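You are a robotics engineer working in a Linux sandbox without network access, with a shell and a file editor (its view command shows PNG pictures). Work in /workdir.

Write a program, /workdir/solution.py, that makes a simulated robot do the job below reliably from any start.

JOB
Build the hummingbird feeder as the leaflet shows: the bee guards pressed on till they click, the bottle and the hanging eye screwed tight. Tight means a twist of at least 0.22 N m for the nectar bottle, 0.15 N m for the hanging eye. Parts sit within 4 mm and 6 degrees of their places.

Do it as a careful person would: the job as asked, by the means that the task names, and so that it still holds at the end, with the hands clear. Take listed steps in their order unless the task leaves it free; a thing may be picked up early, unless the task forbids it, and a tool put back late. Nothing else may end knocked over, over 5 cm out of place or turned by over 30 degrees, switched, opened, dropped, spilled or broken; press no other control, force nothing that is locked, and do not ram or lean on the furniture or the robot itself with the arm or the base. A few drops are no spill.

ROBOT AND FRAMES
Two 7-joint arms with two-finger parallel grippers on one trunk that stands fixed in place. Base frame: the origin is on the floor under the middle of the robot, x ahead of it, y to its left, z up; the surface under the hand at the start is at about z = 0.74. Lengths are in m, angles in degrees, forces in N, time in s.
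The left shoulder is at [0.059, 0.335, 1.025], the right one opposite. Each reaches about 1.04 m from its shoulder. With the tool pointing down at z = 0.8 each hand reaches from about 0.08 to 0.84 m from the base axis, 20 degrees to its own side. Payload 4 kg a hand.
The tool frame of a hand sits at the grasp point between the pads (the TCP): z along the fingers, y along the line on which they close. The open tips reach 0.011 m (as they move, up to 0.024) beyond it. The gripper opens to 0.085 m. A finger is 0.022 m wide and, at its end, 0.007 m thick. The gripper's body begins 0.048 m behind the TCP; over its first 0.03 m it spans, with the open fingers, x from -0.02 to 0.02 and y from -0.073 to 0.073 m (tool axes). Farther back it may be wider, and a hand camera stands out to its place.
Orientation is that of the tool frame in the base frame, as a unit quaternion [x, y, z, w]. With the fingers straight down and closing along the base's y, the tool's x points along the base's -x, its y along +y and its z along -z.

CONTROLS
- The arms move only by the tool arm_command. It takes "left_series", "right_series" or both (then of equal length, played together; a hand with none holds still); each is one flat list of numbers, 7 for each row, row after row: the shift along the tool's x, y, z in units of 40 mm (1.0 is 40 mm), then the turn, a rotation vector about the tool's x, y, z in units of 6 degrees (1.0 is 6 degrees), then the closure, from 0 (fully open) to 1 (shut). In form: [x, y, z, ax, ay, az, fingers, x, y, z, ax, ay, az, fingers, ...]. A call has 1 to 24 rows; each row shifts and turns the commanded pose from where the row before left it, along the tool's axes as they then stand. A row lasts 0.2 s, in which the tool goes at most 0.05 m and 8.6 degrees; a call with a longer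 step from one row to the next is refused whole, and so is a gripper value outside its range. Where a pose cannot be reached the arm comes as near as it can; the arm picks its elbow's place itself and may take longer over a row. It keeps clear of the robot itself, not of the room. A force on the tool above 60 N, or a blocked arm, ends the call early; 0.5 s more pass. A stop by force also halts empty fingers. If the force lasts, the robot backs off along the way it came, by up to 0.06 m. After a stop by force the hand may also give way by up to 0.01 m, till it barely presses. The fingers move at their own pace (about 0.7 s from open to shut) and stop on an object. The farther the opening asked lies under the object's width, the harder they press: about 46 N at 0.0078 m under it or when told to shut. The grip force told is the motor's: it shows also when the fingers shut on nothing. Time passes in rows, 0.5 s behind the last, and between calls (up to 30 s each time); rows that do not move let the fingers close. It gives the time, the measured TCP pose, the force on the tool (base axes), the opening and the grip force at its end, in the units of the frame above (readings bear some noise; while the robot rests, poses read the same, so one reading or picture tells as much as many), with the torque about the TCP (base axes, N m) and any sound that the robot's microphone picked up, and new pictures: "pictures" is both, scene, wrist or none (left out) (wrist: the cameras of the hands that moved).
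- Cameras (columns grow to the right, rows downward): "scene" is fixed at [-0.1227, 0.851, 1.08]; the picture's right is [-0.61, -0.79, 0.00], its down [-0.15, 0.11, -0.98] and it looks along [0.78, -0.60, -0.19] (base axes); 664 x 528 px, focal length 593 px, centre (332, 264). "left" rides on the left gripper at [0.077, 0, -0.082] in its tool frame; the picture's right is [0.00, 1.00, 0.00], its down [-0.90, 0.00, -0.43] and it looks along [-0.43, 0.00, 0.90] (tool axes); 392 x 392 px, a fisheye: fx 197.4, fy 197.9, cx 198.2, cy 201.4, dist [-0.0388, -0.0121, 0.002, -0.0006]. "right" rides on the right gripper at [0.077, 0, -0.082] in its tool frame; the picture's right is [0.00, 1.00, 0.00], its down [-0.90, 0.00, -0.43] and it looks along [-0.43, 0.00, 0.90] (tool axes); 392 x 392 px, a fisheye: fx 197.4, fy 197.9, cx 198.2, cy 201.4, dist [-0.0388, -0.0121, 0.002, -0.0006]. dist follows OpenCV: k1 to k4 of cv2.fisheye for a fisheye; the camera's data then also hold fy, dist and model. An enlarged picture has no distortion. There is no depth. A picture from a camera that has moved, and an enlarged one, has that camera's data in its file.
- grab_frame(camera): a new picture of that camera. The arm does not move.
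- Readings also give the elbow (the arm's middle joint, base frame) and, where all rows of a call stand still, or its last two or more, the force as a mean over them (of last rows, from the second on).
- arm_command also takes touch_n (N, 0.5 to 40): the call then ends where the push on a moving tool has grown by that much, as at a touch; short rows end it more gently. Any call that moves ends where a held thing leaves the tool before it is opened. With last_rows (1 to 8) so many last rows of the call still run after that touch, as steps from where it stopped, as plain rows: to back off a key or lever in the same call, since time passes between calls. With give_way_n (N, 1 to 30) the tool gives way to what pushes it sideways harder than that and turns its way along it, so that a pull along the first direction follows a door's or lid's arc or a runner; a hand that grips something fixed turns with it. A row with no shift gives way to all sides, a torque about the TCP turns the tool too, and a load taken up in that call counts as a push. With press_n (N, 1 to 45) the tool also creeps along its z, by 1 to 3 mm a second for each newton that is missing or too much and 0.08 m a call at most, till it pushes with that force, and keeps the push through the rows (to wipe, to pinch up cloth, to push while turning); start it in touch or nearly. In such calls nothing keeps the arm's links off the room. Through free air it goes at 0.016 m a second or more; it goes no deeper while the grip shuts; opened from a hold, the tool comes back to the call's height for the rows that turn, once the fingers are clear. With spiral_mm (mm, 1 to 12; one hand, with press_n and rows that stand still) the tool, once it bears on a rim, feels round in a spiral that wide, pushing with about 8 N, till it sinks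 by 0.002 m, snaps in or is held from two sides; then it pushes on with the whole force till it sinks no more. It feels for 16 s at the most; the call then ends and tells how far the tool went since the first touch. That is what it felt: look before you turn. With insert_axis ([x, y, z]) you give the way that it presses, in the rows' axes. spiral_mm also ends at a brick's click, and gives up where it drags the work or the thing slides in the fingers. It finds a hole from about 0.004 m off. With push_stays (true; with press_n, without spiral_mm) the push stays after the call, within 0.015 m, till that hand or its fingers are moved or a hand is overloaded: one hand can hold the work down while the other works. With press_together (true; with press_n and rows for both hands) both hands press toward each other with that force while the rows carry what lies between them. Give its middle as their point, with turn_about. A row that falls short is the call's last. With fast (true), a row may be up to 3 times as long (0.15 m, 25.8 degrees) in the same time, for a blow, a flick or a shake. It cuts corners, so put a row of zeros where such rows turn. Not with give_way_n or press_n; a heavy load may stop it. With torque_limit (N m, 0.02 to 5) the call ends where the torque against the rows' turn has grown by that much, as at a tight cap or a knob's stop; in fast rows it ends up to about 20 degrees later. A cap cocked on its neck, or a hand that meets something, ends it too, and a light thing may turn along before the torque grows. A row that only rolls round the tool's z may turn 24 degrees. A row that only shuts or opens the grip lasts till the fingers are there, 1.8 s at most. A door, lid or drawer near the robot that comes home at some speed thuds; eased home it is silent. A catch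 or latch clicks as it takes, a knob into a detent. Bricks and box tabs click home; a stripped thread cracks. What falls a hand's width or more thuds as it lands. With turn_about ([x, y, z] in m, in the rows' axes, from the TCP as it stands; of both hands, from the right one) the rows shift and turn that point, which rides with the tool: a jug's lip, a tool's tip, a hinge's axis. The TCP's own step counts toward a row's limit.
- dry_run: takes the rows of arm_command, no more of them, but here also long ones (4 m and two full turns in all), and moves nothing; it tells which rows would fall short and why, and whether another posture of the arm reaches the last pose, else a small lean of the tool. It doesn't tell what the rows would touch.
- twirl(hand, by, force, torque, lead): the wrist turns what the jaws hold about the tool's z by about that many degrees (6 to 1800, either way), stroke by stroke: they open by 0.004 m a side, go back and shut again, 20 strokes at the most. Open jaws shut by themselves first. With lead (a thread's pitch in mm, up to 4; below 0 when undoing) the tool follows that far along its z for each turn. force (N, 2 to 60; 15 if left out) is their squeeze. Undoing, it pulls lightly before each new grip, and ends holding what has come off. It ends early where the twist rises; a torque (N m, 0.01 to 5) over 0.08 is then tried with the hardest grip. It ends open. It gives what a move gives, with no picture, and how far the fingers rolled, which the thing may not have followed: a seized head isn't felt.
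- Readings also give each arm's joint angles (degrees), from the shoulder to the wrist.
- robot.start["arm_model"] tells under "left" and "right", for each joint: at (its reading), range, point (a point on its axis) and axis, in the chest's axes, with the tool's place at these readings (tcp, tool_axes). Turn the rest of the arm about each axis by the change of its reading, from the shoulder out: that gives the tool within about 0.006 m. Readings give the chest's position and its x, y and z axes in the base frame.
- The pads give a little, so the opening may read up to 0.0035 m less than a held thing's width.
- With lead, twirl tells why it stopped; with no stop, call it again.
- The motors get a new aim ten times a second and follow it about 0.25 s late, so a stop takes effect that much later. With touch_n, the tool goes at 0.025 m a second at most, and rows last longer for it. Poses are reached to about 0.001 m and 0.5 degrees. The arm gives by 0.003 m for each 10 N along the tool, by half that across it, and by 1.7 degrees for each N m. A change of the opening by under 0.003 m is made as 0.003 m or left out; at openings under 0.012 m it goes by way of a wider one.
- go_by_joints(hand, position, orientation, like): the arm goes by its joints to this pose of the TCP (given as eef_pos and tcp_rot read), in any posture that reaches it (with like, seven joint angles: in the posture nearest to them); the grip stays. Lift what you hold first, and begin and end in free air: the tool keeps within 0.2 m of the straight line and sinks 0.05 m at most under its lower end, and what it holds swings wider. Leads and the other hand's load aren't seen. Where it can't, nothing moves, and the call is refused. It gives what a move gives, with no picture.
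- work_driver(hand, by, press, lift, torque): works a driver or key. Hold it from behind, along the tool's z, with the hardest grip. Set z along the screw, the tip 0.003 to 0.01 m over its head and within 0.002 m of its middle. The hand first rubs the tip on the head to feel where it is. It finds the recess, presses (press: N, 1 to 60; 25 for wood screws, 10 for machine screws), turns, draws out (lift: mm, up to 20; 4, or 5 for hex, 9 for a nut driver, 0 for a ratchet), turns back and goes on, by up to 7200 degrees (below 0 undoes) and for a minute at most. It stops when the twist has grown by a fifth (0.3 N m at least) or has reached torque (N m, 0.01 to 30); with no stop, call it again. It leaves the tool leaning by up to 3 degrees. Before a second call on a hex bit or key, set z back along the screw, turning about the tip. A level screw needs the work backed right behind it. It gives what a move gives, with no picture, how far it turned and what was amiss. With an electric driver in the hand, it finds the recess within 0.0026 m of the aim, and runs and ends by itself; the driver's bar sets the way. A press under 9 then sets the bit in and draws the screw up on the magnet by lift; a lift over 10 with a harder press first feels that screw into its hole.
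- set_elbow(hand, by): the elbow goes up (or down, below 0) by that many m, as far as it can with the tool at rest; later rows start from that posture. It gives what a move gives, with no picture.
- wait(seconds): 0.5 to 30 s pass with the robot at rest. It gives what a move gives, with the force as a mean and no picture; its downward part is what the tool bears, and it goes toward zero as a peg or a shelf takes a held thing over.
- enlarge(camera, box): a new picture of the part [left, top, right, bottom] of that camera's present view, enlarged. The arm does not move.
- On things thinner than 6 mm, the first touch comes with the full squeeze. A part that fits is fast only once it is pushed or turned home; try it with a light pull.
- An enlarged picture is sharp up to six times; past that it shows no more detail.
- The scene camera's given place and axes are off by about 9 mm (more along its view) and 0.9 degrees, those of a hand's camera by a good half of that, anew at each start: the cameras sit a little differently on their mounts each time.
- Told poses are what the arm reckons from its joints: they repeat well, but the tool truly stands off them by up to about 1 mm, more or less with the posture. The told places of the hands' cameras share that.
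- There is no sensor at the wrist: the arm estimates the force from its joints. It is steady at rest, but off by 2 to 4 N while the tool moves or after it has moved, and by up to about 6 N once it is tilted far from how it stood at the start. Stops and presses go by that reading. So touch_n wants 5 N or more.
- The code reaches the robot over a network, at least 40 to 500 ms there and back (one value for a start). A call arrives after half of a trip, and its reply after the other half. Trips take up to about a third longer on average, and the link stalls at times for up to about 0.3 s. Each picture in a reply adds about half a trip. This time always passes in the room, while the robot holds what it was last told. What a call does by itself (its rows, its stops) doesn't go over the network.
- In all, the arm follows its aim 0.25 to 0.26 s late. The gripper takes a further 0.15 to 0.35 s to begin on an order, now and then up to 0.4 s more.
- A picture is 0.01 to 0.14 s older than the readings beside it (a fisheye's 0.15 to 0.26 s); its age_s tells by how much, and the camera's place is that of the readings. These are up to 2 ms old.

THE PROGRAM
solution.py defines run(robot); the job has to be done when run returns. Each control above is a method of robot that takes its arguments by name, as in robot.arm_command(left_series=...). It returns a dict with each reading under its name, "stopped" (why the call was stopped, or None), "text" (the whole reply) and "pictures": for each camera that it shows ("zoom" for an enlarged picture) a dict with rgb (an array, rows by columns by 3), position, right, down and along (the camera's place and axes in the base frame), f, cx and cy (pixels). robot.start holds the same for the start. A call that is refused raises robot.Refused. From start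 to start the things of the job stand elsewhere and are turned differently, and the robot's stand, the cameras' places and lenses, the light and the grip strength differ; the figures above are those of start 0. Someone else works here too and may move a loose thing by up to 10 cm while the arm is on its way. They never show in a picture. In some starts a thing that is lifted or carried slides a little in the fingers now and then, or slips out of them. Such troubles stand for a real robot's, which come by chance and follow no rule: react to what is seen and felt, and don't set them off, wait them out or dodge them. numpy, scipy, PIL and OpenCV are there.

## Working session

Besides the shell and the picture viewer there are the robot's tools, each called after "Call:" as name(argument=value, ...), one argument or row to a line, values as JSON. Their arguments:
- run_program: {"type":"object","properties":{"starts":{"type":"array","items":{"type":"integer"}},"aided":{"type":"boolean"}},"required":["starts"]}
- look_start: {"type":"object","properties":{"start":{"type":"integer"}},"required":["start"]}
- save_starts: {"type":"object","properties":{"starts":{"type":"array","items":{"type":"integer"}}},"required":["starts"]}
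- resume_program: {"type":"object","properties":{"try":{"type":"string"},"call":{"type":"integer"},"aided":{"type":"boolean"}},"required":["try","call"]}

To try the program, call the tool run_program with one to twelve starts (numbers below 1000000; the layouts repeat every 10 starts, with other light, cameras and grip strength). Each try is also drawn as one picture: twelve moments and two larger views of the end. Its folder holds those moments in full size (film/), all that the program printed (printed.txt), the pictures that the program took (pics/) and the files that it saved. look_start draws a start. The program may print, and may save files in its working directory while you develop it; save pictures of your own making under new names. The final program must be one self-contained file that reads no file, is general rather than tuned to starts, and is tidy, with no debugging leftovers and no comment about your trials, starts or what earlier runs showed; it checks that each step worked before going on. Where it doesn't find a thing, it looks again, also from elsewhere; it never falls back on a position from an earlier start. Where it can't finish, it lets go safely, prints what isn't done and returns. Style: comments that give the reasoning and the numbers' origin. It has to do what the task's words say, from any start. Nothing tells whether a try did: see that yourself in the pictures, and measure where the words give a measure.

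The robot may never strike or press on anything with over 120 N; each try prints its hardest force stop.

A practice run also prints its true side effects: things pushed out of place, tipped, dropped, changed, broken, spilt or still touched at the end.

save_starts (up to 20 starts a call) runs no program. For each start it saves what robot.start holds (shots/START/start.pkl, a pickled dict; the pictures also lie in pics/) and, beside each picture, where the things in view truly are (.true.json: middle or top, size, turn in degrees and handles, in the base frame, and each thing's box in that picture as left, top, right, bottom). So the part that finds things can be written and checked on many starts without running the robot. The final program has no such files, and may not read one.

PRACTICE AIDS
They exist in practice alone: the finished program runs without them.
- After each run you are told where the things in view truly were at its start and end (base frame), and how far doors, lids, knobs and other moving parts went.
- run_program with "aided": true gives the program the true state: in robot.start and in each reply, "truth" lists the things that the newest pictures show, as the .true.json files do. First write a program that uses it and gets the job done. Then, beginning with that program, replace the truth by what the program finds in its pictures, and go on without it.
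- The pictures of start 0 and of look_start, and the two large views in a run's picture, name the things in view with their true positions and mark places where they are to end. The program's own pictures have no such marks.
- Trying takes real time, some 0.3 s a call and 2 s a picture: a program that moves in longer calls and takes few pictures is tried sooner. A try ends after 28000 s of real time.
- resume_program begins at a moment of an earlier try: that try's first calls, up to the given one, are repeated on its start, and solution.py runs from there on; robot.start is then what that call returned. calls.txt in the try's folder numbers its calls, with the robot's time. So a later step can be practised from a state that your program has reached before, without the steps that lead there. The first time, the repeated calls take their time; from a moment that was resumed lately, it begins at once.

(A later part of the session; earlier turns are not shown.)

```bash
cd /workdir && ls && ls dev runs && cat dev/core0.py
```

```text
dev
mont.py
pics
runs
shots
solution.py
start0
truth.py
dev:
core0.py
exp1.py
exp2.py
exp3.py
explib.py
explib2.py
probe1.py
probe2.py

runs:
002_start6
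003_start0
004_start2
004_start3
004_start7
004_start8
005_start0
005_start1
005_start7
005_start9
006_start0
006_start10
006_start20
007_start0
007_start10
007_start20
007_start30
import numpy as np, time, pickle, cv2
from PIL import Image
from scipy.spatial.transform import Rotation as Rot
def rot(axis,deg): return Rot.from_euler(axis,deg,degrees=True).as_matrix()
DOWN=np.diag([1.,-1,-1])
def aim(psi,tilt=0,roll=0): return rot('z',psi)@rot('x',roll)@rot('y',-tilt)@DOWN
SH={'left':np.array([0.059,0.335,1.025]),'right':np.array([0.059,-0.335,1.025])}
def heading(h,p): return np.degrees(np.arctan2(p[1]-SH[h][1],p[0]-SH[h][0]))
def tip(w): return 0.0104+np.sqrt(0.05715**2-(w/2-0.0049)**2)-0.043
class B:
    def __init__(s,robot):
        s.robot=robot;s.r=robot.start;s.n=0;s.log=[];s.truth=robot.start.get('truth');s.t0=time.time();s.cmd={h:s.pose(h) for h in SH};s.out=open('log.txt','w');s.scene=robot.start.get('pictures',{}).get('scene')
        s.g={h:(0 if s.r[h+'_opening']>0.084 else 1-s.r[h+'_opening']/0.0852 if s.r[h+'_finger_force']<5 else 1) for h in SH}
    def pose(s,h): return np.array(s.r[h+'_eef_pos']),Rot.from_quat(s.r[h+'_tcp_rot']).as_matrix()
    def call(s,name,**k):
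        r=getattr(s.robot,name)(**k)
        if 'clock' in r: s.r=r
        if r.get('truth'): s.truth=r['truth']
        return r
    def tell(s,h,tag=''):
        r=s.r
        known=('clock','left_','right_','chest')
        extra=[l for l in r['text'].split('\n') if not l.startswith(known) and 'joints allow' not in l]
        p,R=s.pose(h);e=np.round((p-s.cmd[h][0])*1000,1).tolist();a=np.round(np.degrees(Rot.from_matrix(R@s.cmd[h][1].T).as_rotvec()),1).tolist()
        s.say(f"[{r['clock']:.1f}] {tag} {h[0]} p={r[h+'_eef_pos']} e={e} {a} F={r[h+'_wrist_force']} T={r[h+'_torque']} w={r[h+'_opening']} gf={r[h+'_finger_force']} q7={r[h+'_joint angles'][6]}".replace(', ',','),r['stopped'] or '',extra or '')
    def say(s,*a): print(*a,file=s.out,flush=True)
    def play(s,h,rows,**k):
        r=s.call('arm_command',**{h+'_series':[float(x) for x in np.ravel(rows)]},**k)
        p,R=s.cmd[h]
        for row in rows: p=p+R@np.array(row[:3])*0.04;R=R@Rot.from_rotvec(np.radians(6)*np.array(row[3:6])).as_matrix()
        s.cmd[h]=(p,R)
        if r['stopped'] or 'press_n' in k or 'out of reach' in r['text']: s.cmd[h]=s.pose(h)
        return r
    def show(s,*names):
        for t in s.truth:
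            if t['name'] in names: s.say('   TRUE',t['name'],t['centre'],t['yaw'],t['tilt'],t['foot_top_z'])
    def rows(s,h,way,g,step=0.048,turn=8.4):
        p0,R0=s.cmd[h];rows=[]
        for p1,R1 in way:
            p1=np.array(p1,float);rv=Rot.from_matrix(R0.T@R1).as_rotvec()
            n=int(np.ceil(max(np.linalg.norm(p1-p0)/step,np.degrees(np.linalg.norm(rv))/turn,1)))
            for i in range(n):
                Ri=R0@Rot.from_rotvec(rv*i/n).as_matrix()
                rows.append(list(Ri.T@(p1-p0)/n/0.04)+list(np.degrees(rv)/n/6)+[g])
            p0,R0=p1,R1
        return rows
    def move(s,h,*way,w=None,tag='',step=0.048,turn=8.4,**k):
        if w is not None: s.g[h]=float(np.clip(1-w/0.0855,0,1))
        if k.get('fast'): step,turn=step*2,turn*2.5
        rows=s.rows(h,way,s.g[h],step,turn)
        for i in range(0,len(rows),24):
            r=s.play(h,rows[i:i+24],**k)
            if r['stopped']: break
        s.tell(h,tag);return r
    def raw(s,h,rows,tag='',**k):
        r=s.play(h,[list(row)+[s.g[h]] for row in rows],**k);s.tell(h,tag);return r
    def grip(s,h,w,tag='grip'):
        s.g[h]=float(np.clip(1-w/0.0855,0,1));return s.raw(h,[[0]*6],tag)
    def keep(s,name,pic,h=None):
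        s.n+=1;fn=f'{s.n:03d}_{name}'
        Image.fromarray(pic['rgb']).save(fn+'.png')
        pickle.dump(dict(pic={a:b for a,b in pic.items() if a!='rgb'},hand=h,truth=s.truth,read={a:b for a,b in s.r.items() if a not in('pictures','truth','arm_model')}),open(fn+'.pkl','wb'))
    def fish(s,h,name):
        s.keep(name,s.call('grab_frame',camera=h)['pictures'][h],h)
    def tile(s,h,u,v,half,name):
        P=np.array([[u-half,v],[u+half,v],[u,v-half],[u,v+half]])
        r=np.linalg.norm(P,axis=1)+1e-9;t=np.arctan(r);td=t*(1-0.0388*t**2-0.0121*t**4+0.002*t**6-0.0006*t**8)
        Q=P*(td/r)[:,None]*[197.4,197.9]+[198.2,201.4]
        box=[Q[0,0],Q[2,1],Q[1,0],Q[3,1]]
        p=s.call('enlarge',camera=h,box=[int(round(np.clip(x,0,392))) for x in box])['pictures']['zoom'];s.keep(name,p,h);return p
    def zoom(s,h,X,rad,name):
        if h=='scene':
            c=s.scene;d=np.array(X)-c['position'];z=d@c['along'];u=c['cx']+c['f']*(d@c['right'])/z;v=c['cy']+c['f']*(d@c['down'])/z;k=c['f']*rad/z
            try:
                p=s.call('enlarge',camera='scene',box=[int(u-k*1.25),int(v-k),int(u+k*1.25),int(v+k)])['pictures']['zoom'];s.keep(name,p,h)
            except s.robot.Refused as e: print(e)
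            return
        p,R=s.pose(h);C=p+R@[0.077,0,-0.082];A=R@np.array([[0,1,0],[-0.9026,0,-0.4305],[-0.4305,0,0.9026]]).T
        d=A.T@(np.array(X)-C);return s.tile(h,d[0]/d[2],d[1]/d[2],rad*np.linalg.norm(d)/d[2]**2,name)
    def find(s,name,near=None):
        T=[t for t in s.truth if t['name']==name]
        if near is not None: T.sort(key=lambda t:np.linalg.norm(np.array(t['centre'][:2])-near[:2]))
        return T[0]
    def home(s,h,p,R,like):
        r=s.call('go_by_joints',hand=h,position=[float(x) for x in p],orientation=[float(x) for x in Rot.from_matrix(R).as_quat()],like=like);s.cmd[h]=(np.array(p,float),R);s.tell(h,'joints')

UP=np.array([0,0,1.])
def unit(a): return np.array([np.cos(np.radians(a)),np.sin(np.radians(a)),0])
def near(a,ref,per): return ref+(a-ref+per/2)%per-per/2
def tcp(xy,ztip,R,w):
    # the tool point for which the pads' lowest corner is at ztip and the pad centre line passes xy 5 mm above it
    low=abs(R[2,0])*0.011
    T=np.array([xy[0],xy[1],0.74+ztip+low])
    return T-R[:,2]*tip(w)
def over(b,h,p,R,z=0.86,**k):
    p0,R0=b.cmd[h];way=[]
    if p0[2]<z-0.01: way.append(([p0[0],p0[1],z],R0))
    way.append(([p[0],p[1],max(z,p[2])],R))
    if p[2]<z: way.append((p,R))
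    return b.move(h,*way,**k)
def pick(b,h,p,R,w0,w1,name,X,rad,hov=0.05):
    over(b,h,p+UP*hov,R,w=w0,tag='hover '+name);b.zoom(h,X,rad,name+'_hover')
    b.move(h,(p,R),step=0.02,tag='down');b.grip(h,w1);b.zoom(h,X,rad,name+'_grip');b.show(name)
    b.move(h,(p+UP*0.03,R),step=0.02,tag='lift')

def wrist(h,p,R):
    S=SH[h];v=p-0.3095*R[:,2]-S;d=np.linalg.norm(v);u=v/d
    n=np.cross(UP,u);n/=np.linalg.norm(n)
    B_=np.arccos(np.clip((0.3144**2+d*d-0.4208**2)/(2*0.3144*d),-1,1))
    f=u*np.cos(B_)+np.cross(n,u)*np.sin(B_);z=R[:,2]
    a=np.cross(f,z);j6=np.degrees(np.arctan2(np.linalg.norm(a),f@z));a/=np.linalg.norm(a)
    j5=np.degrees(np.arctan2(np.cross(n,a)@f,n@a))
    y=-R[:,1];j7=np.degrees(np.arctan2(np.cross(a,y)@z,a@y))
    return d,j5,j6,j7
def split(h,p,R):
    z=R[:,2];ax=np.cross(-UP,z);s=np.linalg.norm(ax);v=ax*np.arctan2(s,-z[2])/max(s,1e-9)
    M=Rot.from_rotvec(-v).as_matrix()@R;psi=np.degrees(np.arctan2(M[1,0],M[0,0]))
    return v,near(psi,heading(h,p-0.3095*z)-wrist(h,p,R)[3],360)
def sweep(b,h,*way,**k):
    p0,R0=b.cmd[h];out=[]
    for p1,R1 in way:
        p1=np.array(p1,float);v0,s0=split(h,p0,R0);v1,s1=split(h,p1,R1)
        n=int(np.ceil(max(np.linalg.norm(p1-p0)/0.047,np.hypot(s1-s0,np.degrees(np.linalg.norm(v1-v0)))/8,1)))
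        for t in np.arange(1,n+1)/n: out.append((p0+(p1-p0)*t,Rot.from_rotvec(v0+(v1-v0)*t).as_matrix()@aim(s0+(s1-s0)*t)))
        p0,R0=p1,R1
    r=b.move(h,*out,**k);b.say('    model',np.round(wrist(h,p0,R0),2),'true',r[h+'_joint angles']);return r
def over(b,h,p,R,z=0.86,**k):
    p0,R0=b.cmd[h];way=[]
    if p0[2]<z-0.01: way.append(([p0[0],p0[1],z],R0))
    way.append(([p[0],p[1],max(z,p[2])],R))
    if p[2]<z: way.append((p,R))
    return sweep(b,h,*way,**k)
def best_stand(h,spot,rel,t):
    out=[]
    for psi in range(0,360,10):
        R=aim(psi,t);p=np.array([spot[0],spot[1],0.74])+R@rel;d,j5,j6,j7=wrist(h,p,R)
        out.append((min((0.72-d)*500,110-abs(j5),j6-15,112-j6,160-abs(j7)),psi))
    return max(out)
```

```bash
cd /workdir && cat dev/explib.py dev/explib2.py dev/exp3.py; cat truth.py mont.py
```

```text
def posts(B_,r=0.046): return [np.array(B_['centre'])*[1,1,0]+r*unit(B_['yaw']-18+72*k)+UP*0.794 for k in range(5)]
def do_ring(b,h='left'):
    Bs=b.find('feeder base');Rg=b.find('perch ring');c=np.array(Rg['centre']);cb=np.array(Bs['centre'])
    az=near(Rg['yaw']+18,230,72);R=aim(az-270);p=tcp(c+0.098*unit(az),0.003,R,0.008)
    pick(b,h,p,R,0.022,0,'perch ring',c,0.12)
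    b.zoom(h,c+UP*0.03,0.12,'ring_held');b.show('perch ring');b.zoom('scene',c,0.14,'ring_scene')
    az2=near(Bs['yaw']+18,az,72);R=aim(az2-270);p=tcp(cb+0.098*unit(az2),0.008,R,0.008)
    over(b,h,p+UP*0.06,R,z=0.87,tag='over base');b.zoom(h,cb,0.12,'ring_over');b.show('perch ring')
    b.move(h,(p-UP*0.002,R),touch_n=6,tag='lower');b.zoom('scene',cb,0.14,'ring_scene');b.show('perch ring','feeder base')
    b.grip(h,0.02);b.move(h,(p+UP*0.08,R),tag='up');b.zoom(h,cb,0.12,'ring_on');b.show('perch ring','feeder base')
def do_gasket(b,h='left',w=0.037):
    Bs=b.find('feeder base');G=b.find('gasket');c=np.array(G['centre']);cb=np.array(Bs['centre'])
    R=aim(0);p=tcp(c,0.001,R,0.04)
    pick(b,h,p,R,0.055,w,'gasket',c,0.035)
    p=tcp(cb,0.032,R,0.04);over(b,h,p+UP*0.03,R,tag='over');b.zoom(h,cb+UP*0.03,0.04,'gasket_over');b.show('gasket')
    b.move(h,(p,R),touch_n=5,tag='lower');b.zoom(h,cb,0.04,'gasket_low');b.show('gasket')
    b.grip(h,0.047);b.move(h,(p+UP*0.06,R),tag='up');b.zoom(h,cb,0.08,'gasket_on');b.show('gasket','feeder base')
def do_flower(b,F,k,h='left',off=(0,0,0)):
    Bs=b.find('feeder base');c=np.array(F['centre']);P=posts(Bs)[k]
    R=aim(near(F['yaw'],0,36));p=tcp(c,0.005,R,0.03)
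    pick(b,h,p,R,0.045,0.028,'feeder flower',c+UP*0.007,0.028)
    b.zoom(h,c+UP*0.037,0.028,'flower_held');c2=np.array(b.find('feeder flower',c)['centre']);d=(c2-c)*[1,1,0]
    p=tcp(P-d+off,0.035,R,0.03);over(b,h,p+UP*0.032,R,tag='over');b.zoom(h,P+UP*0.008,0.035,'flower_over');b.say('post',P,b.find('feeder flower',P))
    b.move(h,(p,R),touch_n=5,tag='lower');b.zoom(h,P,0.035,'flower_low');b.say(b.find('feeder flower',P))
    b.grip(h,0.038);b.move(h,(p+UP*0.05,R),tag='up');b.zoom(h,P,0.035,'flower_on');b.say(b.find('feeder flower',P));b.show('feeder base')
def do_guard(b,G,k,h='left',off=(0,0,0)):
    Bs=b.find('feeder base');c=np.array(G['centre']);P=posts(Bs)[k]
    R=aim(0);p=tcp(c,0.003,R,0.016)
    pick(b,h,p,R,0.03,0,'bee guard',c,0.02)
    p=tcp(P+off,0.047,R,0.016);over(b,h,p+UP*0.02,R,tag='over');b.zoom(h,P+UP*0.005,0.025,'guard_over');b.say('post',P,b.find('bee guard',P))
    b.move(h,(p,R),touch_n=5,step=0.003,tag='lower');b.zoom(h,P,0.025,'guard_low');b.say(b.find('bee guard',P))
    for i in range(9):
        r=b.raw(h,[[0,0,0.05,0,0,0]],'push')
        if r[h+'_wrist_force'][2]>48 or r['stopped']: break
    b.zoom(h,P,0.025,'guard_pushed');b.say(b.find('bee guard',P))
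    b.move(h,(b.pose(h)[0],R),tag='relax')
    b.grip(h,0.025);b.move(h,(p+UP*0.05,R),tag='up');b.zoom(h,P,0.035,'guard_on');b.say(b.find('bee guard',P));b.show('feeder base')
def stand_bottle(b,h,spot,t=45):
    T=b.find('nectar bottle');c=np.array(T['centre']);a=unit(T['yaw']+180);psi=near(T['yaw'],heading(h,c),360)
    R=aim(psi,t);p=c+a*0.005-R[:,2]*0.005
    pick(b,h,p,R,0.08,0.052,'nectar bottle',c,0.09,hov=0.08)
    b.zoom(h,c+UP*0.03,0.09,'bottle_held');b.show('nectar bottle')
    R2=aim(psi,t-90);M=R2@R.T;foot=c-a*0.0725
    m,psi2=best_stand(h,spot,R.T@(p-foot)*0,t-90);b.say('stand',m,psi2);R3=aim(psi2,t-90);M=R3@R.T
    q=np.array([spot[0],spot[1],0.74])+M@(p-foot)
    sweep(b,h,(p+UP*0.12,R),(q+UP*0.07,R3),(q+UP*0.02,R3),tag='upright');b.zoom(h,q-UP*0.01,0.09,'bottle_upright');b.show('nectar bottle');b.zoom('scene',q,0.2,'scene')
    b.move(h,(q-UP*0.005,R3),touch_n=5,tag='lower');b.grip(h,0.08);p,R=b.cmd[h];b.move(h,(p-R[:,2]*0.07,R),tag='back');b.zoom(h,q,0.09,'bottle_stands');b.show('nectar bottle')
def meanT(b,h,n=3):
    T=[];F=[]
    for i in range(n):
        r=b.call('wait',seconds=0.5);T.append(r[h+'_torque']);F.append(r[h+'_mean force'])
    b.say('   T',[t[2] for t in T],np.round(np.mean(F,0),1))
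def bottle_on(b,h,psi=0):
    b.fish(h,'all');T=b.find('nectar bottle');c=np.array(T['centre']);cb=np.array(b.find('feeder base')['centre'])
    R=aim(psi);p=np.array([c[0],c[1],0.74+0.103])
    over(b,h,p+UP*0.07,R,z=0.92,w=0.078,tag='hover');b.zoom(h,c+UP*0.03,0.06,'bottle_top')
    b.move(h,(p,R),step=0.02,tag='down');b.grip(h,0.0);b.zoom(h,c,0.07,'bottle_grip');b.show('nectar bottle')
    d=(np.array(b.find('nectar bottle')['centre'])-c)*[1,1,0]
    q=np.array([cb[0],cb[1],0.74+0.103+0.05])-d
    over(b,h,q+UP*0.008,R,z=0.92,tag='over');b.zoom(h,cb+UP*0.05,0.06,'bottle_over');b.show('nectar bottle','feeder base')
    b.move(h,(q-UP*0.02,R),touch_n=5,step=0.003,tag='lower');b.zoom('scene',cb+UP*0.05,0.08,'scene');b.show('nectar bottle','feeder base')
def stand_eye(b,h,spot,t=57):
    b.fish(h,'all');E=b.find('hanging eye');c=np.array(E['centre']);a=unit(E['yaw']-90);psi=near(E['yaw']+90,heading(h,c),360)
    ax=a*np.cos(np.radians(15))-UP*np.sin(np.radians(15));rc=c+ax*0.006;foot=c-ax*0.0225
    over(b,h,[c[0],c[1],0.82],aim(psi,10),z=0.9,w=0.05,tag='look');b.zoom(h,c,0.035,'eye_look')
    R=aim(psi,t);corner=rc*[1,1,0]+UP*0.7408-a*0.0027;p=corner+R[:,0]*0.011-R[:,2]*tip(0.033)
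    sweep(b,h,(p+UP*0.03,R),tag='hover');b.zoom(h,c,0.035,'eye_hover')
    b.move(h,(p,R),step=0.01,tag='down');b.grip(h,0.038);b.grip(h,0.026);b.zoom(h,c,0.035,'eye_grip');b.show('hanging eye');b.zoom('scene',p,0.12,'scene')
    m,psi2=best_stand(h,spot,np.zeros(3),t-105);b.say('stand',m,psi2);R3=aim(psi2,t-105);M=R3@R.T
    q=np.array([spot[0],spot[1],0.74])+M@(p-foot)
    sweep(b,h,(p+UP*0.1,R),(q+UP*0.09,R3),(q+UP*0.01,R3),tag='upright');b.zoom(h,[spot[0],spot[1],0.77],0.035,'eye_upright');b.show('hanging eye');b.zoom('scene',q,0.12,'scene')
    b.move(h,(q-UP*0.005,R3),touch_n=5,step=0.003,tag='lower');b.show('hanging eye');b.grip(h,0.05);p,R=b.cmd[h];b.move(h,(p-R[:,2]*0.05,R),(p-R[:,2]*0.05+UP*0.05,R),tag='back');b.zoom(h,[spot[0],spot[1],0.76],0.035,'eye_stands');b.show('hanging eye')
def run(robot):
    b=B(robot);h='left';var={593.4:0,697.3:1,697.6:2}.get(b.scene['f'],3);b.say('var',var,b.scene['f'])
    if var>=2: sweep(b,'right',([0.35,-0.5,1.0],b.pose('right')[1]))
    b.home(h,[0.5,0.3,0.98],aim(0,0),[0,20,0,95,0,65,0])
    if var>=2:
        b.fish(h,'all');stand_eye(b,h,[0.56,0.40],t=57 if var==2 else 52);return
    b.fish(h,'all');stand_bottle(b,h,[0.58,0.37])
    sweep(b,h,([0.52,0.27,0.95],aim(0,0)))
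    b.fish(h,'all');do_gasket(b,w=0.037 if var==0 else 0.034)
    sweep(b,h,([0.62,0.3,0.95],aim(0,0)))
    bottle_on(b,h,psi=0 if var==0 else 120)
    if var==0:
        for i in range(3):
            r=b.call('twirl',hand=h,by=1080,force=30,torque=0.3,lead=3);b.cmd[h]=b.pose(h);b.tell(h,'twirl');b.zoom('scene',b.find('feeder base')['centre']+UP*0.05,0.08,'scene');b.show('nectar bottle','feeder base')
            if r['stopped']: break
    else:
        for i in range(7):
            meanT(b,h,2)
            r=b.raw(h,[[0,0,0,0,0,4]]*10,'screw',press_n=10,torque_limit=0.3);meanT(b,h,2)
            b.zoom('scene',b.find('feeder base')['centre']+UP*0.05,0.08,'scene');b.show('nectar bottle','feeder base')
            if r['stopped']: break
            b.grip(h,0.068);b.raw(h,[[0,0,0,0,0,-4]]*10,'back');b.grip(h,0)
import json,pickle,numpy as np
def things(i):
    T={}
    for c in ['scene','left','right']:
        for t in json.load(open(f'shots/{i}/pics/000_{c}.true.json'))['things']:
            T[(t['name'],tuple(t['centre']))]=t
    return [T[k] for k in sorted(T)]
import sys
from PIL import Image, ImageDraw
def mont(files,out,cols=3,size=None,label=True):
    ims=[Image.open(f).convert('RGB') for f in files]
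    if size: ims=[i.resize((int(size),int(size*i.height/i.width)),Image.LANCZOS) for i in ims]
    w=max(i.width for i in ims);h=max(i.height for i in ims)
    rows=(len(ims)+cols-1)//cols
    W=Image.new('RGB',(w*min(cols,len(ims)),h*rows))
    d=ImageDraw.Draw(W)
    for k,i in enumerate(ims):
        W.paste(i,(w*(k%cols),h*(k//cols)))
        if label: d.text((w*(k%cols)+3,h*(k//cols)+3),files[k].split('/')[-1],fill=(0,255,255))
    W.save(out)
if __name__=='__main__':
    mont(sys.argv[4:],sys.argv[1],int(sys.argv[2]),int(sys.argv[3]) or None)
```

```bash
cd /workdir && ls runs/007_start0 runs/007_start10 runs/002_start6; cat runs/007_start10/log.txt | cut -c1-260 | tail -70
```

```text
runs/002_start6:
base.png
bottle.png
calls.txt
eye.png
film
film.png
flower.png
guard.png
leaf_a.png
leaf_all.png
leaf_b.png
leaf_c.png
leaf_d.png
leaf_e.png
leaf_f.png
pics
printed.txt
ring.png
solution.py

runs/007_start0:
001_all.pkl
001_all.png
002_nectar bottle_hover.pkl
002_nectar bottle_hover.png
003_nectar bottle_grip.pkl
003_nectar bottle_grip.png
004_bottle_held.pkl
004_bottle_held.png
005_bottle_upright.pkl
005_bottle_upright.png
006_scene.pkl
006_scene.png
007_bottle_stands.pkl
007_bottle_stands.png
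008_all.pkl
008_all.png
009_gasket_hover.pkl
009_gasket_hover.png
010_gasket_grip.pkl
010_gasket_grip.png
011_gasket_over.pkl
011_gasket_over.png
012_gasket_low.pkl
012_gasket_low.png
013_gasket_on.pkl
013_gasket_on.png
014_all.pkl
014_all.png
015_bottle_top.pkl
015_bottle_top.png
016_bottle_grip.pkl
016_bottle_grip.png
017_bottle_over.pkl
017_bottle_over.png
018_scene.pkl
018_scene.png
019_scene.pkl
019_scene.png
020_scene.pkl
020_scene.png
021_scene.pkl
021_scene.png
calls.txt
film
film.png
log.txt
pics
printed.txt
solution.py

runs/007_start10:
001_all.pkl
001_all.png
002_nectar bottle_hover.pkl
002_nectar bottle_hover.png
003_nectar bottle_grip.pkl
003_nectar bottle_grip.png
004_bottle_held.pkl
004_bottle_held.png
005_bottle_upright.pkl
005_bottle_upright.png
006_scene.pkl
006_scene.png
007_bottle_stands.pkl
007_bottle_stands.png
008_all.pkl
008_all.png
009_gasket_hover.pkl
009_gasket_hover.png
010_gasket_grip.pkl
010_gasket_grip.png
011_gasket_over.pkl
011_gasket_over.png
012_gasket_low.pkl
012_gasket_low.png
013_gasket_on.pkl
013_gasket_on.png
014_all.pkl
014_all.png
015_bottle_top.pkl
015_bottle_top.png
016_bottle_grip.pkl
016_bottle_grip.png
017_bottle_over.pkl
017_bottle_over.png
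018_scene.pkl
018_scene.png
019_scene.pkl
019_scene.png
020_scene.pkl
020_scene.png
021_scene.pkl
021_scene.png
022_scene.pkl
022_scene.png
023_scene.pkl
023_scene.png
024_scene.pkl
024_scene.png
025_scene.pkl
025_scene.png
calls.txt
film
film.png
log.txt
pics
printed.txt
solution.py
[45.6]  l p=[0.6199,0.2996,0.9501] e=[-0.1,-0.4,0.1] [-0.1,0.2,0.0] F=[1.4,-1.6,2.5] T=[0.27,0.22,0.03] w=0.0468 gf=0.0 q7=-0.3  
    model [ 0.61  0.   72.49 -3.57] true [5.9, 38.4, 5.8, 69.2, -3.9, 72.8, -0.3]
[49.9] hover l p=[0.5803,0.3689,0.9123] e=[0.3,-1.1,-0.7] [-0.3,0.0,-0.0] F=[-0.7,-0.9,1.6] T=[0.07,-0.04,-0.04] w=0.0776 gf=0.0 q7=-96.5  
    model [   0.56    0.     62.4  -116.16] true [16.3, 38.3, 36.0, 83.4, -23.7, 65.9, -96.5]
[52.4] down l p=[0.5806,0.3699,0.8433] e=[0.6,-0.1,0.3] [-0.3,0.0,-0.1] F=[0.7,-0.9,0.5] T=[0.07,-0.06,0.02] w=0.0776 gf=0.2 q7=-93.6  
[54.3] grip l p=[0.5806,0.3697,0.8436] e=[0.6,-0.3,0.6] [-0.2,-0.0,-0.1] F=[0.9,-1.1,0.5] T=[0.12,-0.06,0.04] w=0.0576 gf=46.3 q7=-93.6  
   TRUE nectar bottle [0.581, 0.371, 0.813] -90.0 0 [0.74, 0.885]
[57.5] over l p=[0.7187,0.2571,0.9011] e=[-0.3,1.1,0.1] [-0.2,-0.1,-0.0] F=[0.3,-1.7,0.5] T=[0.16,-0.01,-0.1] w=0.0576 gf=46.4 q7=-114.6  
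    model [   0.69    0.     82.12 -126.83] true [16.4, 58.2, 33.1, 42.7, -27.9, 84.5, -114.6]
   TRUE feeder base [0.72, 0.257, 0.767] 91.0 0 [0.74, 0.794]
   TRUE nectar bottle [0.719, 0.258, 0.871] -90.0 0 [0.798, 0.943]
[60.1] lower l p=[0.7184,0.2556,0.8855] e=[0.0,0.0,0.0] [0.0,0.0,0.0] F=[-0.2,-1.0,2.7] T=[0.14,-0.14,0.24] w=0.0576 gf=45.6 q7=-114.3 stopped in row 8 (left hand): the force on the tool changed by as much as was asked; the commanded pose now lies on the row's
   TRUE feeder base [0.718, 0.257, 0.767] 91.0 0 [0.74, 0.794]
   TRUE nectar bottle [0.718, 0.257, 0.854] -90.0 0 [0.782, 0.927]
   T [0.24, 0.24] [-0.4 -0.9  2.3]
[69.7] screw l p=[0.7199,0.2557,0.8833] e=[0.0,0.0,0.0] [0.0,0.0,0.0] F=[0.9,-2.4,7.2] T=[0.19,0.07,-0.05] w=0.0576 gf=46.5 q7=108.7  
   T [-0.01, -0.03] [ 0.9 -2.4  7.2]
   TRUE feeder base [0.72, 0.255, 0.767] 88.0 0 [0.74, 0.794]
   TRUE nectar bottle [0.72, 0.255, 0.853] 30.0 0 [0.78, 0.925]
[74.2] grip l p=[0.7199,0.2558,0.8832] e=[0.0,0.1,-0.1] [0.1,0.2,-0.0] F=[-0.9,-1.0,0.7] T=[0.18,-0.16,-0.06] w=0.0684 gf=0.0 q7=108.7  
[78.8] back l p=[0.7189,0.256,0.8772] e=[-1.0,0.3,-6.1] [0.1,-0.2,0.4] F=[-0.4,-1.7,2.0] T=[0.27,-0.15,-0.04] w=0.0684 gf=0.1 q7=-109.2  
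[80.6] grip l p=[0.7186,0.2561,0.8774] e=[-1.3,0.4,-5.9] [0.1,-0.1,0.1] F=[0.1,-0.6,2.9] T=[0.18,-0.03,0.02] w=0.0572 gf=46.3 q7=-109.1  
   T [-0.01, 0.0] [ 0.2 -0.6  3. ]
[90.9] screw l p=[0.7178,0.2531,0.8753] e=[0.0,0.0,0.0] [0.0,0.0,0.0] F=[-2.1,-1.9,10.8] T=[0.04,0.16,0.13] w=0.0572 gf=46.3 q7=113.3  
   T [0.16, 0.15] [-2.  -2.1 11. ]
   TRUE feeder base [0.719, 0.255, 0.767] 86.0 0 [0.74, 0.794]
   TRUE nectar bottle [0.719, 0.255, 0.851] 176.0 0 [0.778, 0.923]
[95.4] grip l p=[0.7178,0.2531,0.8753] e=[0.0,0.0,0.0] [0.0,0.0,0.0] F=[0.8,0.5,3.1] T=[-0.06,0.12,0.1] w=0.068 gf=0.1 q7=113.2  
[100.0] back l p=[0.7198,0.2553,0.877] e=[2.0,2.2,1.7] [-0.2,-0.5,-0.4] F=[-1.3,-1.3,7.8] T=[0.13,-0.14,0.08] w=0.068 gf=0.1 q7=-107.2  
[101.8] grip l p=[0.7199,0.2554,0.8773] e=[2.1,2.3,2.0] [-0.0,-0.5,-0.4] F=[-2.0,-0.9,9.0] T=[0.09,0.04,-0.01] w=0.058 gf=45.7 q7=-107.4  
   T [-0.01, -0.03] [-2.  -0.9  9.1]
[113.4] screw l p=[0.7198,0.2554,0.8753] e=[0.0,0.0,0.0] [0.0,0.0,0.0] F=[1.6,-2.0,9.1] T=[0.31,0.45,0.11] w=0.058 gf=46.7 q7=115.3  
   T [0.11, 0.1] [ 1.6 -2.   9.2]
   TRUE feeder base [0.72, 0.255, 0.767] 88.0 0 [0.74, 0.794]
   TRUE nectar bottle [0.72, 0.255, 0.851] 172.0 0 [0.778, 0.923]
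[117.7] grip l p=[0.7199,0.2553,0.8752] e=[0.1,-0.1,-0.1] [0.1,0.1,-0.0] F=[0.2,-1.2,0.9] T=[0.29,0.09,0.06] w=0.0676 gf=0.0 q7=115.3  
[122.4] back l p=[0.7206,0.2549,0.877] e=[0.8,-0.5,1.7] [-0.2,-0.8,-0.2] F=[0.7,-1.4,12.0] T=[0.08,0.08,0.02] w=0.0676 gf=0.0 q7=-105.2  
[124.3] grip l p=[0.7198,0.255,0.8773] e=[0.0,-0.4,2.0] [-0.1,-0.7,-0.2] F=[0.6,-1.6,13.2] T=[-0.06,-0.06,0.06] w=0.058 gf=47.0 q7=-105.4  
   T [0.06, 0.04] [ 0.6 -1.6 13.2]
[133.4] screw l p=[0.7197,0.2558,0.8753] e=[0.0,0.0,0.0] [0.0,0.0,0.0] F=[0.7,-2.7,9.3] T=[0.53,0.22,0.08] w=0.058 gf=46.5 q7=118.6  
   T [0.09, 0.05] [ 0.6 -2.7  9.4]
   TRUE feeder base [0.72, 0.255, 0.767] 88.0 0 [0.74, 0.794]
   TRUE nectar bottle [0.72, 0.256, 0.851] 167.0 0 [0.778, 0.923]
[137.7] grip l p=[0.7196,0.2557,0.8753] e=[-0.1,-0.1,0.0] [0.0,-0.0,0.1] F=[-1.1,-1.4,0.9] T=[0.28,-0.33,0.1] w=0.0676 gf=0.1 q7=118.4  
[142.4] back l p=[0.7206,0.2553,0.8772] e=[0.9,-0.5,1.9] [-0.2,-0.7,-0.5] F=[1.9,-0.8,9.4] T=[0.06,0.13,0.0] w=0.0676 gf=0.2 q7=-104.4  
[144.3] grip l p=[0.7205,0.2558,0.8774] e=[0.8,0.0,2.1] [-0.1,-0.6,-0.5] F=[0.9,-1.3,10.7] T=[0.29,-0.23,-0.04] w=0.0576 gf=45.9 q7=-104.4  
   T [-0.03, -0.04] [ 0.8 -1.2 10.7]
[158.4] screw l p=[0.7195,0.255,0.8751] e=[0.0,0.0,0.0] [0.0,0.0,0.0] F=[0.0,-1.7,10.0] T=[0.16,0.09,0.17] w=0.0576 gf=46.1 q7=119.9  
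   T [0.16, 0.18] [ 0.5 -1.8 10.6]
   TRUE feeder base [0.72, 0.254, 0.767] 88.0 0 [0.74, 0.794]
   TRUE nectar bottle [0.719, 0.254, 0.851] 163.0 0 [0.778, 0.923]
[163.0] grip l p=[0.7192,0.2553,0.875] e=[-0.3,0.3,-0.1] [0.1,0.1,-0.0] F=[-1.4,-0.7,1.6] T=[0.13,-0.38,0.11] w=0.0676 gf=0.2 q7=119.8  
[167.7] back l p=[0.7211,0.2564,0.877] e=[1.6,1.4,1.9] [0.2,-0.6,-0.2] F=[0.8,0.6,12.7] T=[-0.01,-0.18,0.07] w=0.0676 gf=0.0 q7=-106.2  
[169.8] grip l p=[0.7211,0.2564,0.8772] e=[1.6,1.4,2.1] [0.1,-0.8,-0.1] F=[2.0,0.4,11.1] T=[0.18,-0.34,-0.04] w=0.0576 gf=46.2 q7=-106.1  
   T [-0.04, -0.04] [ 2.   0.4 11.1]
[180.1] screw l p=[0.7207,0.2549,0.8757] e=[0.0,0.0,0.0] [0.0,0.0,0.0] F=[2.1,-2.9,11.5] T=[0.35,0.02,0.05] w=0.0576 gf=46.3 q7=117.4  
   T [0.05, 0.05] [ 2.1 -2.9 11.3]
   TRUE feeder base [0.721, 0.253, 0.768] 88.0 1 [0.74, 0.796]
   TRUE nectar bottle [0.72, 0.253, 0.851] 158.0 1 [0.778, 0.924]
[184.6] grip l p=[0.7202,0.2548,0.8753] e=[-0.5,-0.1,-0.4] [-0.1,-0.1,0.1] F=[0.3,-0.5,1.5] T=[0.04,-0.02,0.0] w=0.0684 gf=0.1 q7=117.5  
[189.2] back l p=[0.7209,0.257,0.8768] e=[0.2,2.1,1.1] [0.3,-0.1,-0.1] F=[-0.1,-0.7,12.6] T=[0.24,-0.19,-0.06] w=0.0684 gf=0.0 q7=-107.5  
[190.9] grip l p=[0.7213,0.2575,0.877] e=[0.6,2.6,1.3] [0.3,-0.2,0.1] F=[0.5,-0.3,12.6] T=[0.23,-0.35,-0.01] w=0.058 gf=46.6 q7=-107.7  
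   T [-0.02, -0.03] [ 0.5 -0.3 12.6]
[201.3] screw l p=[0.7209,0.2551,0.8756] e=[0.0,0.0,0.0] [0.0,0.0,0.0] F=[2.3,-3.1,8.9] T=[0.24,0.23,0.11] w=0.058 gf=46.6 q7=115.4  
   T [0.13, 0.11] [ 2.2 -3.1  9. ]
   TRUE feeder base [0.721, 0.252, 0.768] 87.0 1 [0.74, 0.796]
   TRUE nectar bottle [0.72, 0.252, 0.851] 150.0 1 [0.778, 0.924]
[206.4] grip l p=[0.7209,0.2552,0.8754] e=[0.0,0.1,-0.2] [-0.2,-0.1,0.0] F=[-1.7,-0.3,1.7] T=[0.11,-0.33,0.05] w=0.0676 gf=0.0 q7=115.5  
[211.1] back l p=[0.7212,0.256,0.8769] e=[0.3,0.9,1.3] [0.4,-0.4,-0.3] F=[2.2,-1.9,10.6] T=[0.44,-0.06,-0.03] w=0.0676 gf=0.1 q7=-105.5  
[213.0] grip l p=[0.7213,0.2564,0.8772] e=[0.4,1.3,1.6] [0.4,-0.5,-0.2] F=[0.7,1.4,10.8] T=[0.06,-0.09,0.02] w=0.0576 gf=46.4 q7=-105.4  
```

View /workdir/start0/pics/000_scene.png

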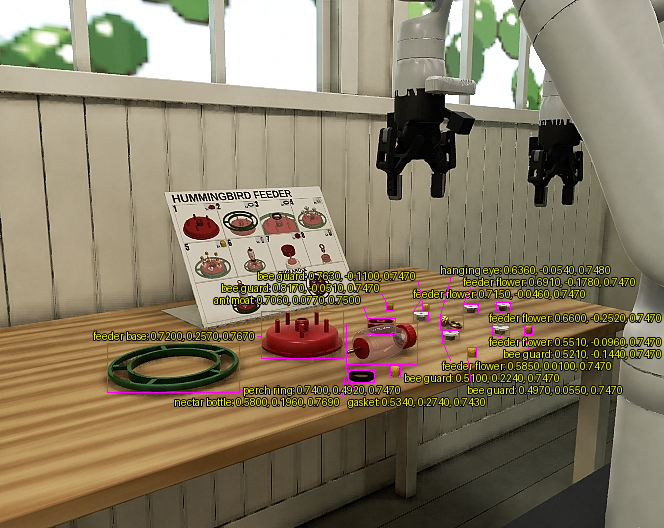

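```bash
cd /workdir && python3 mont.py /tmp/m.png 3 660 runs/002_start6/leaf_[a-f].png && python3 mont.py /tmp/m2.png 5 392 runs/007_start0/009*.png runs/007_start0/010*.png runs/007_start0/011*.png runs/007_start0/015*.png runs/007_start0/016*.png runs/007_start0/017*.png runs/007_start0/002*.png runs/007_start0/004*.png runs/007_start0/007*.png runs/007_start0/021*.png
```

```text
(no output)
```

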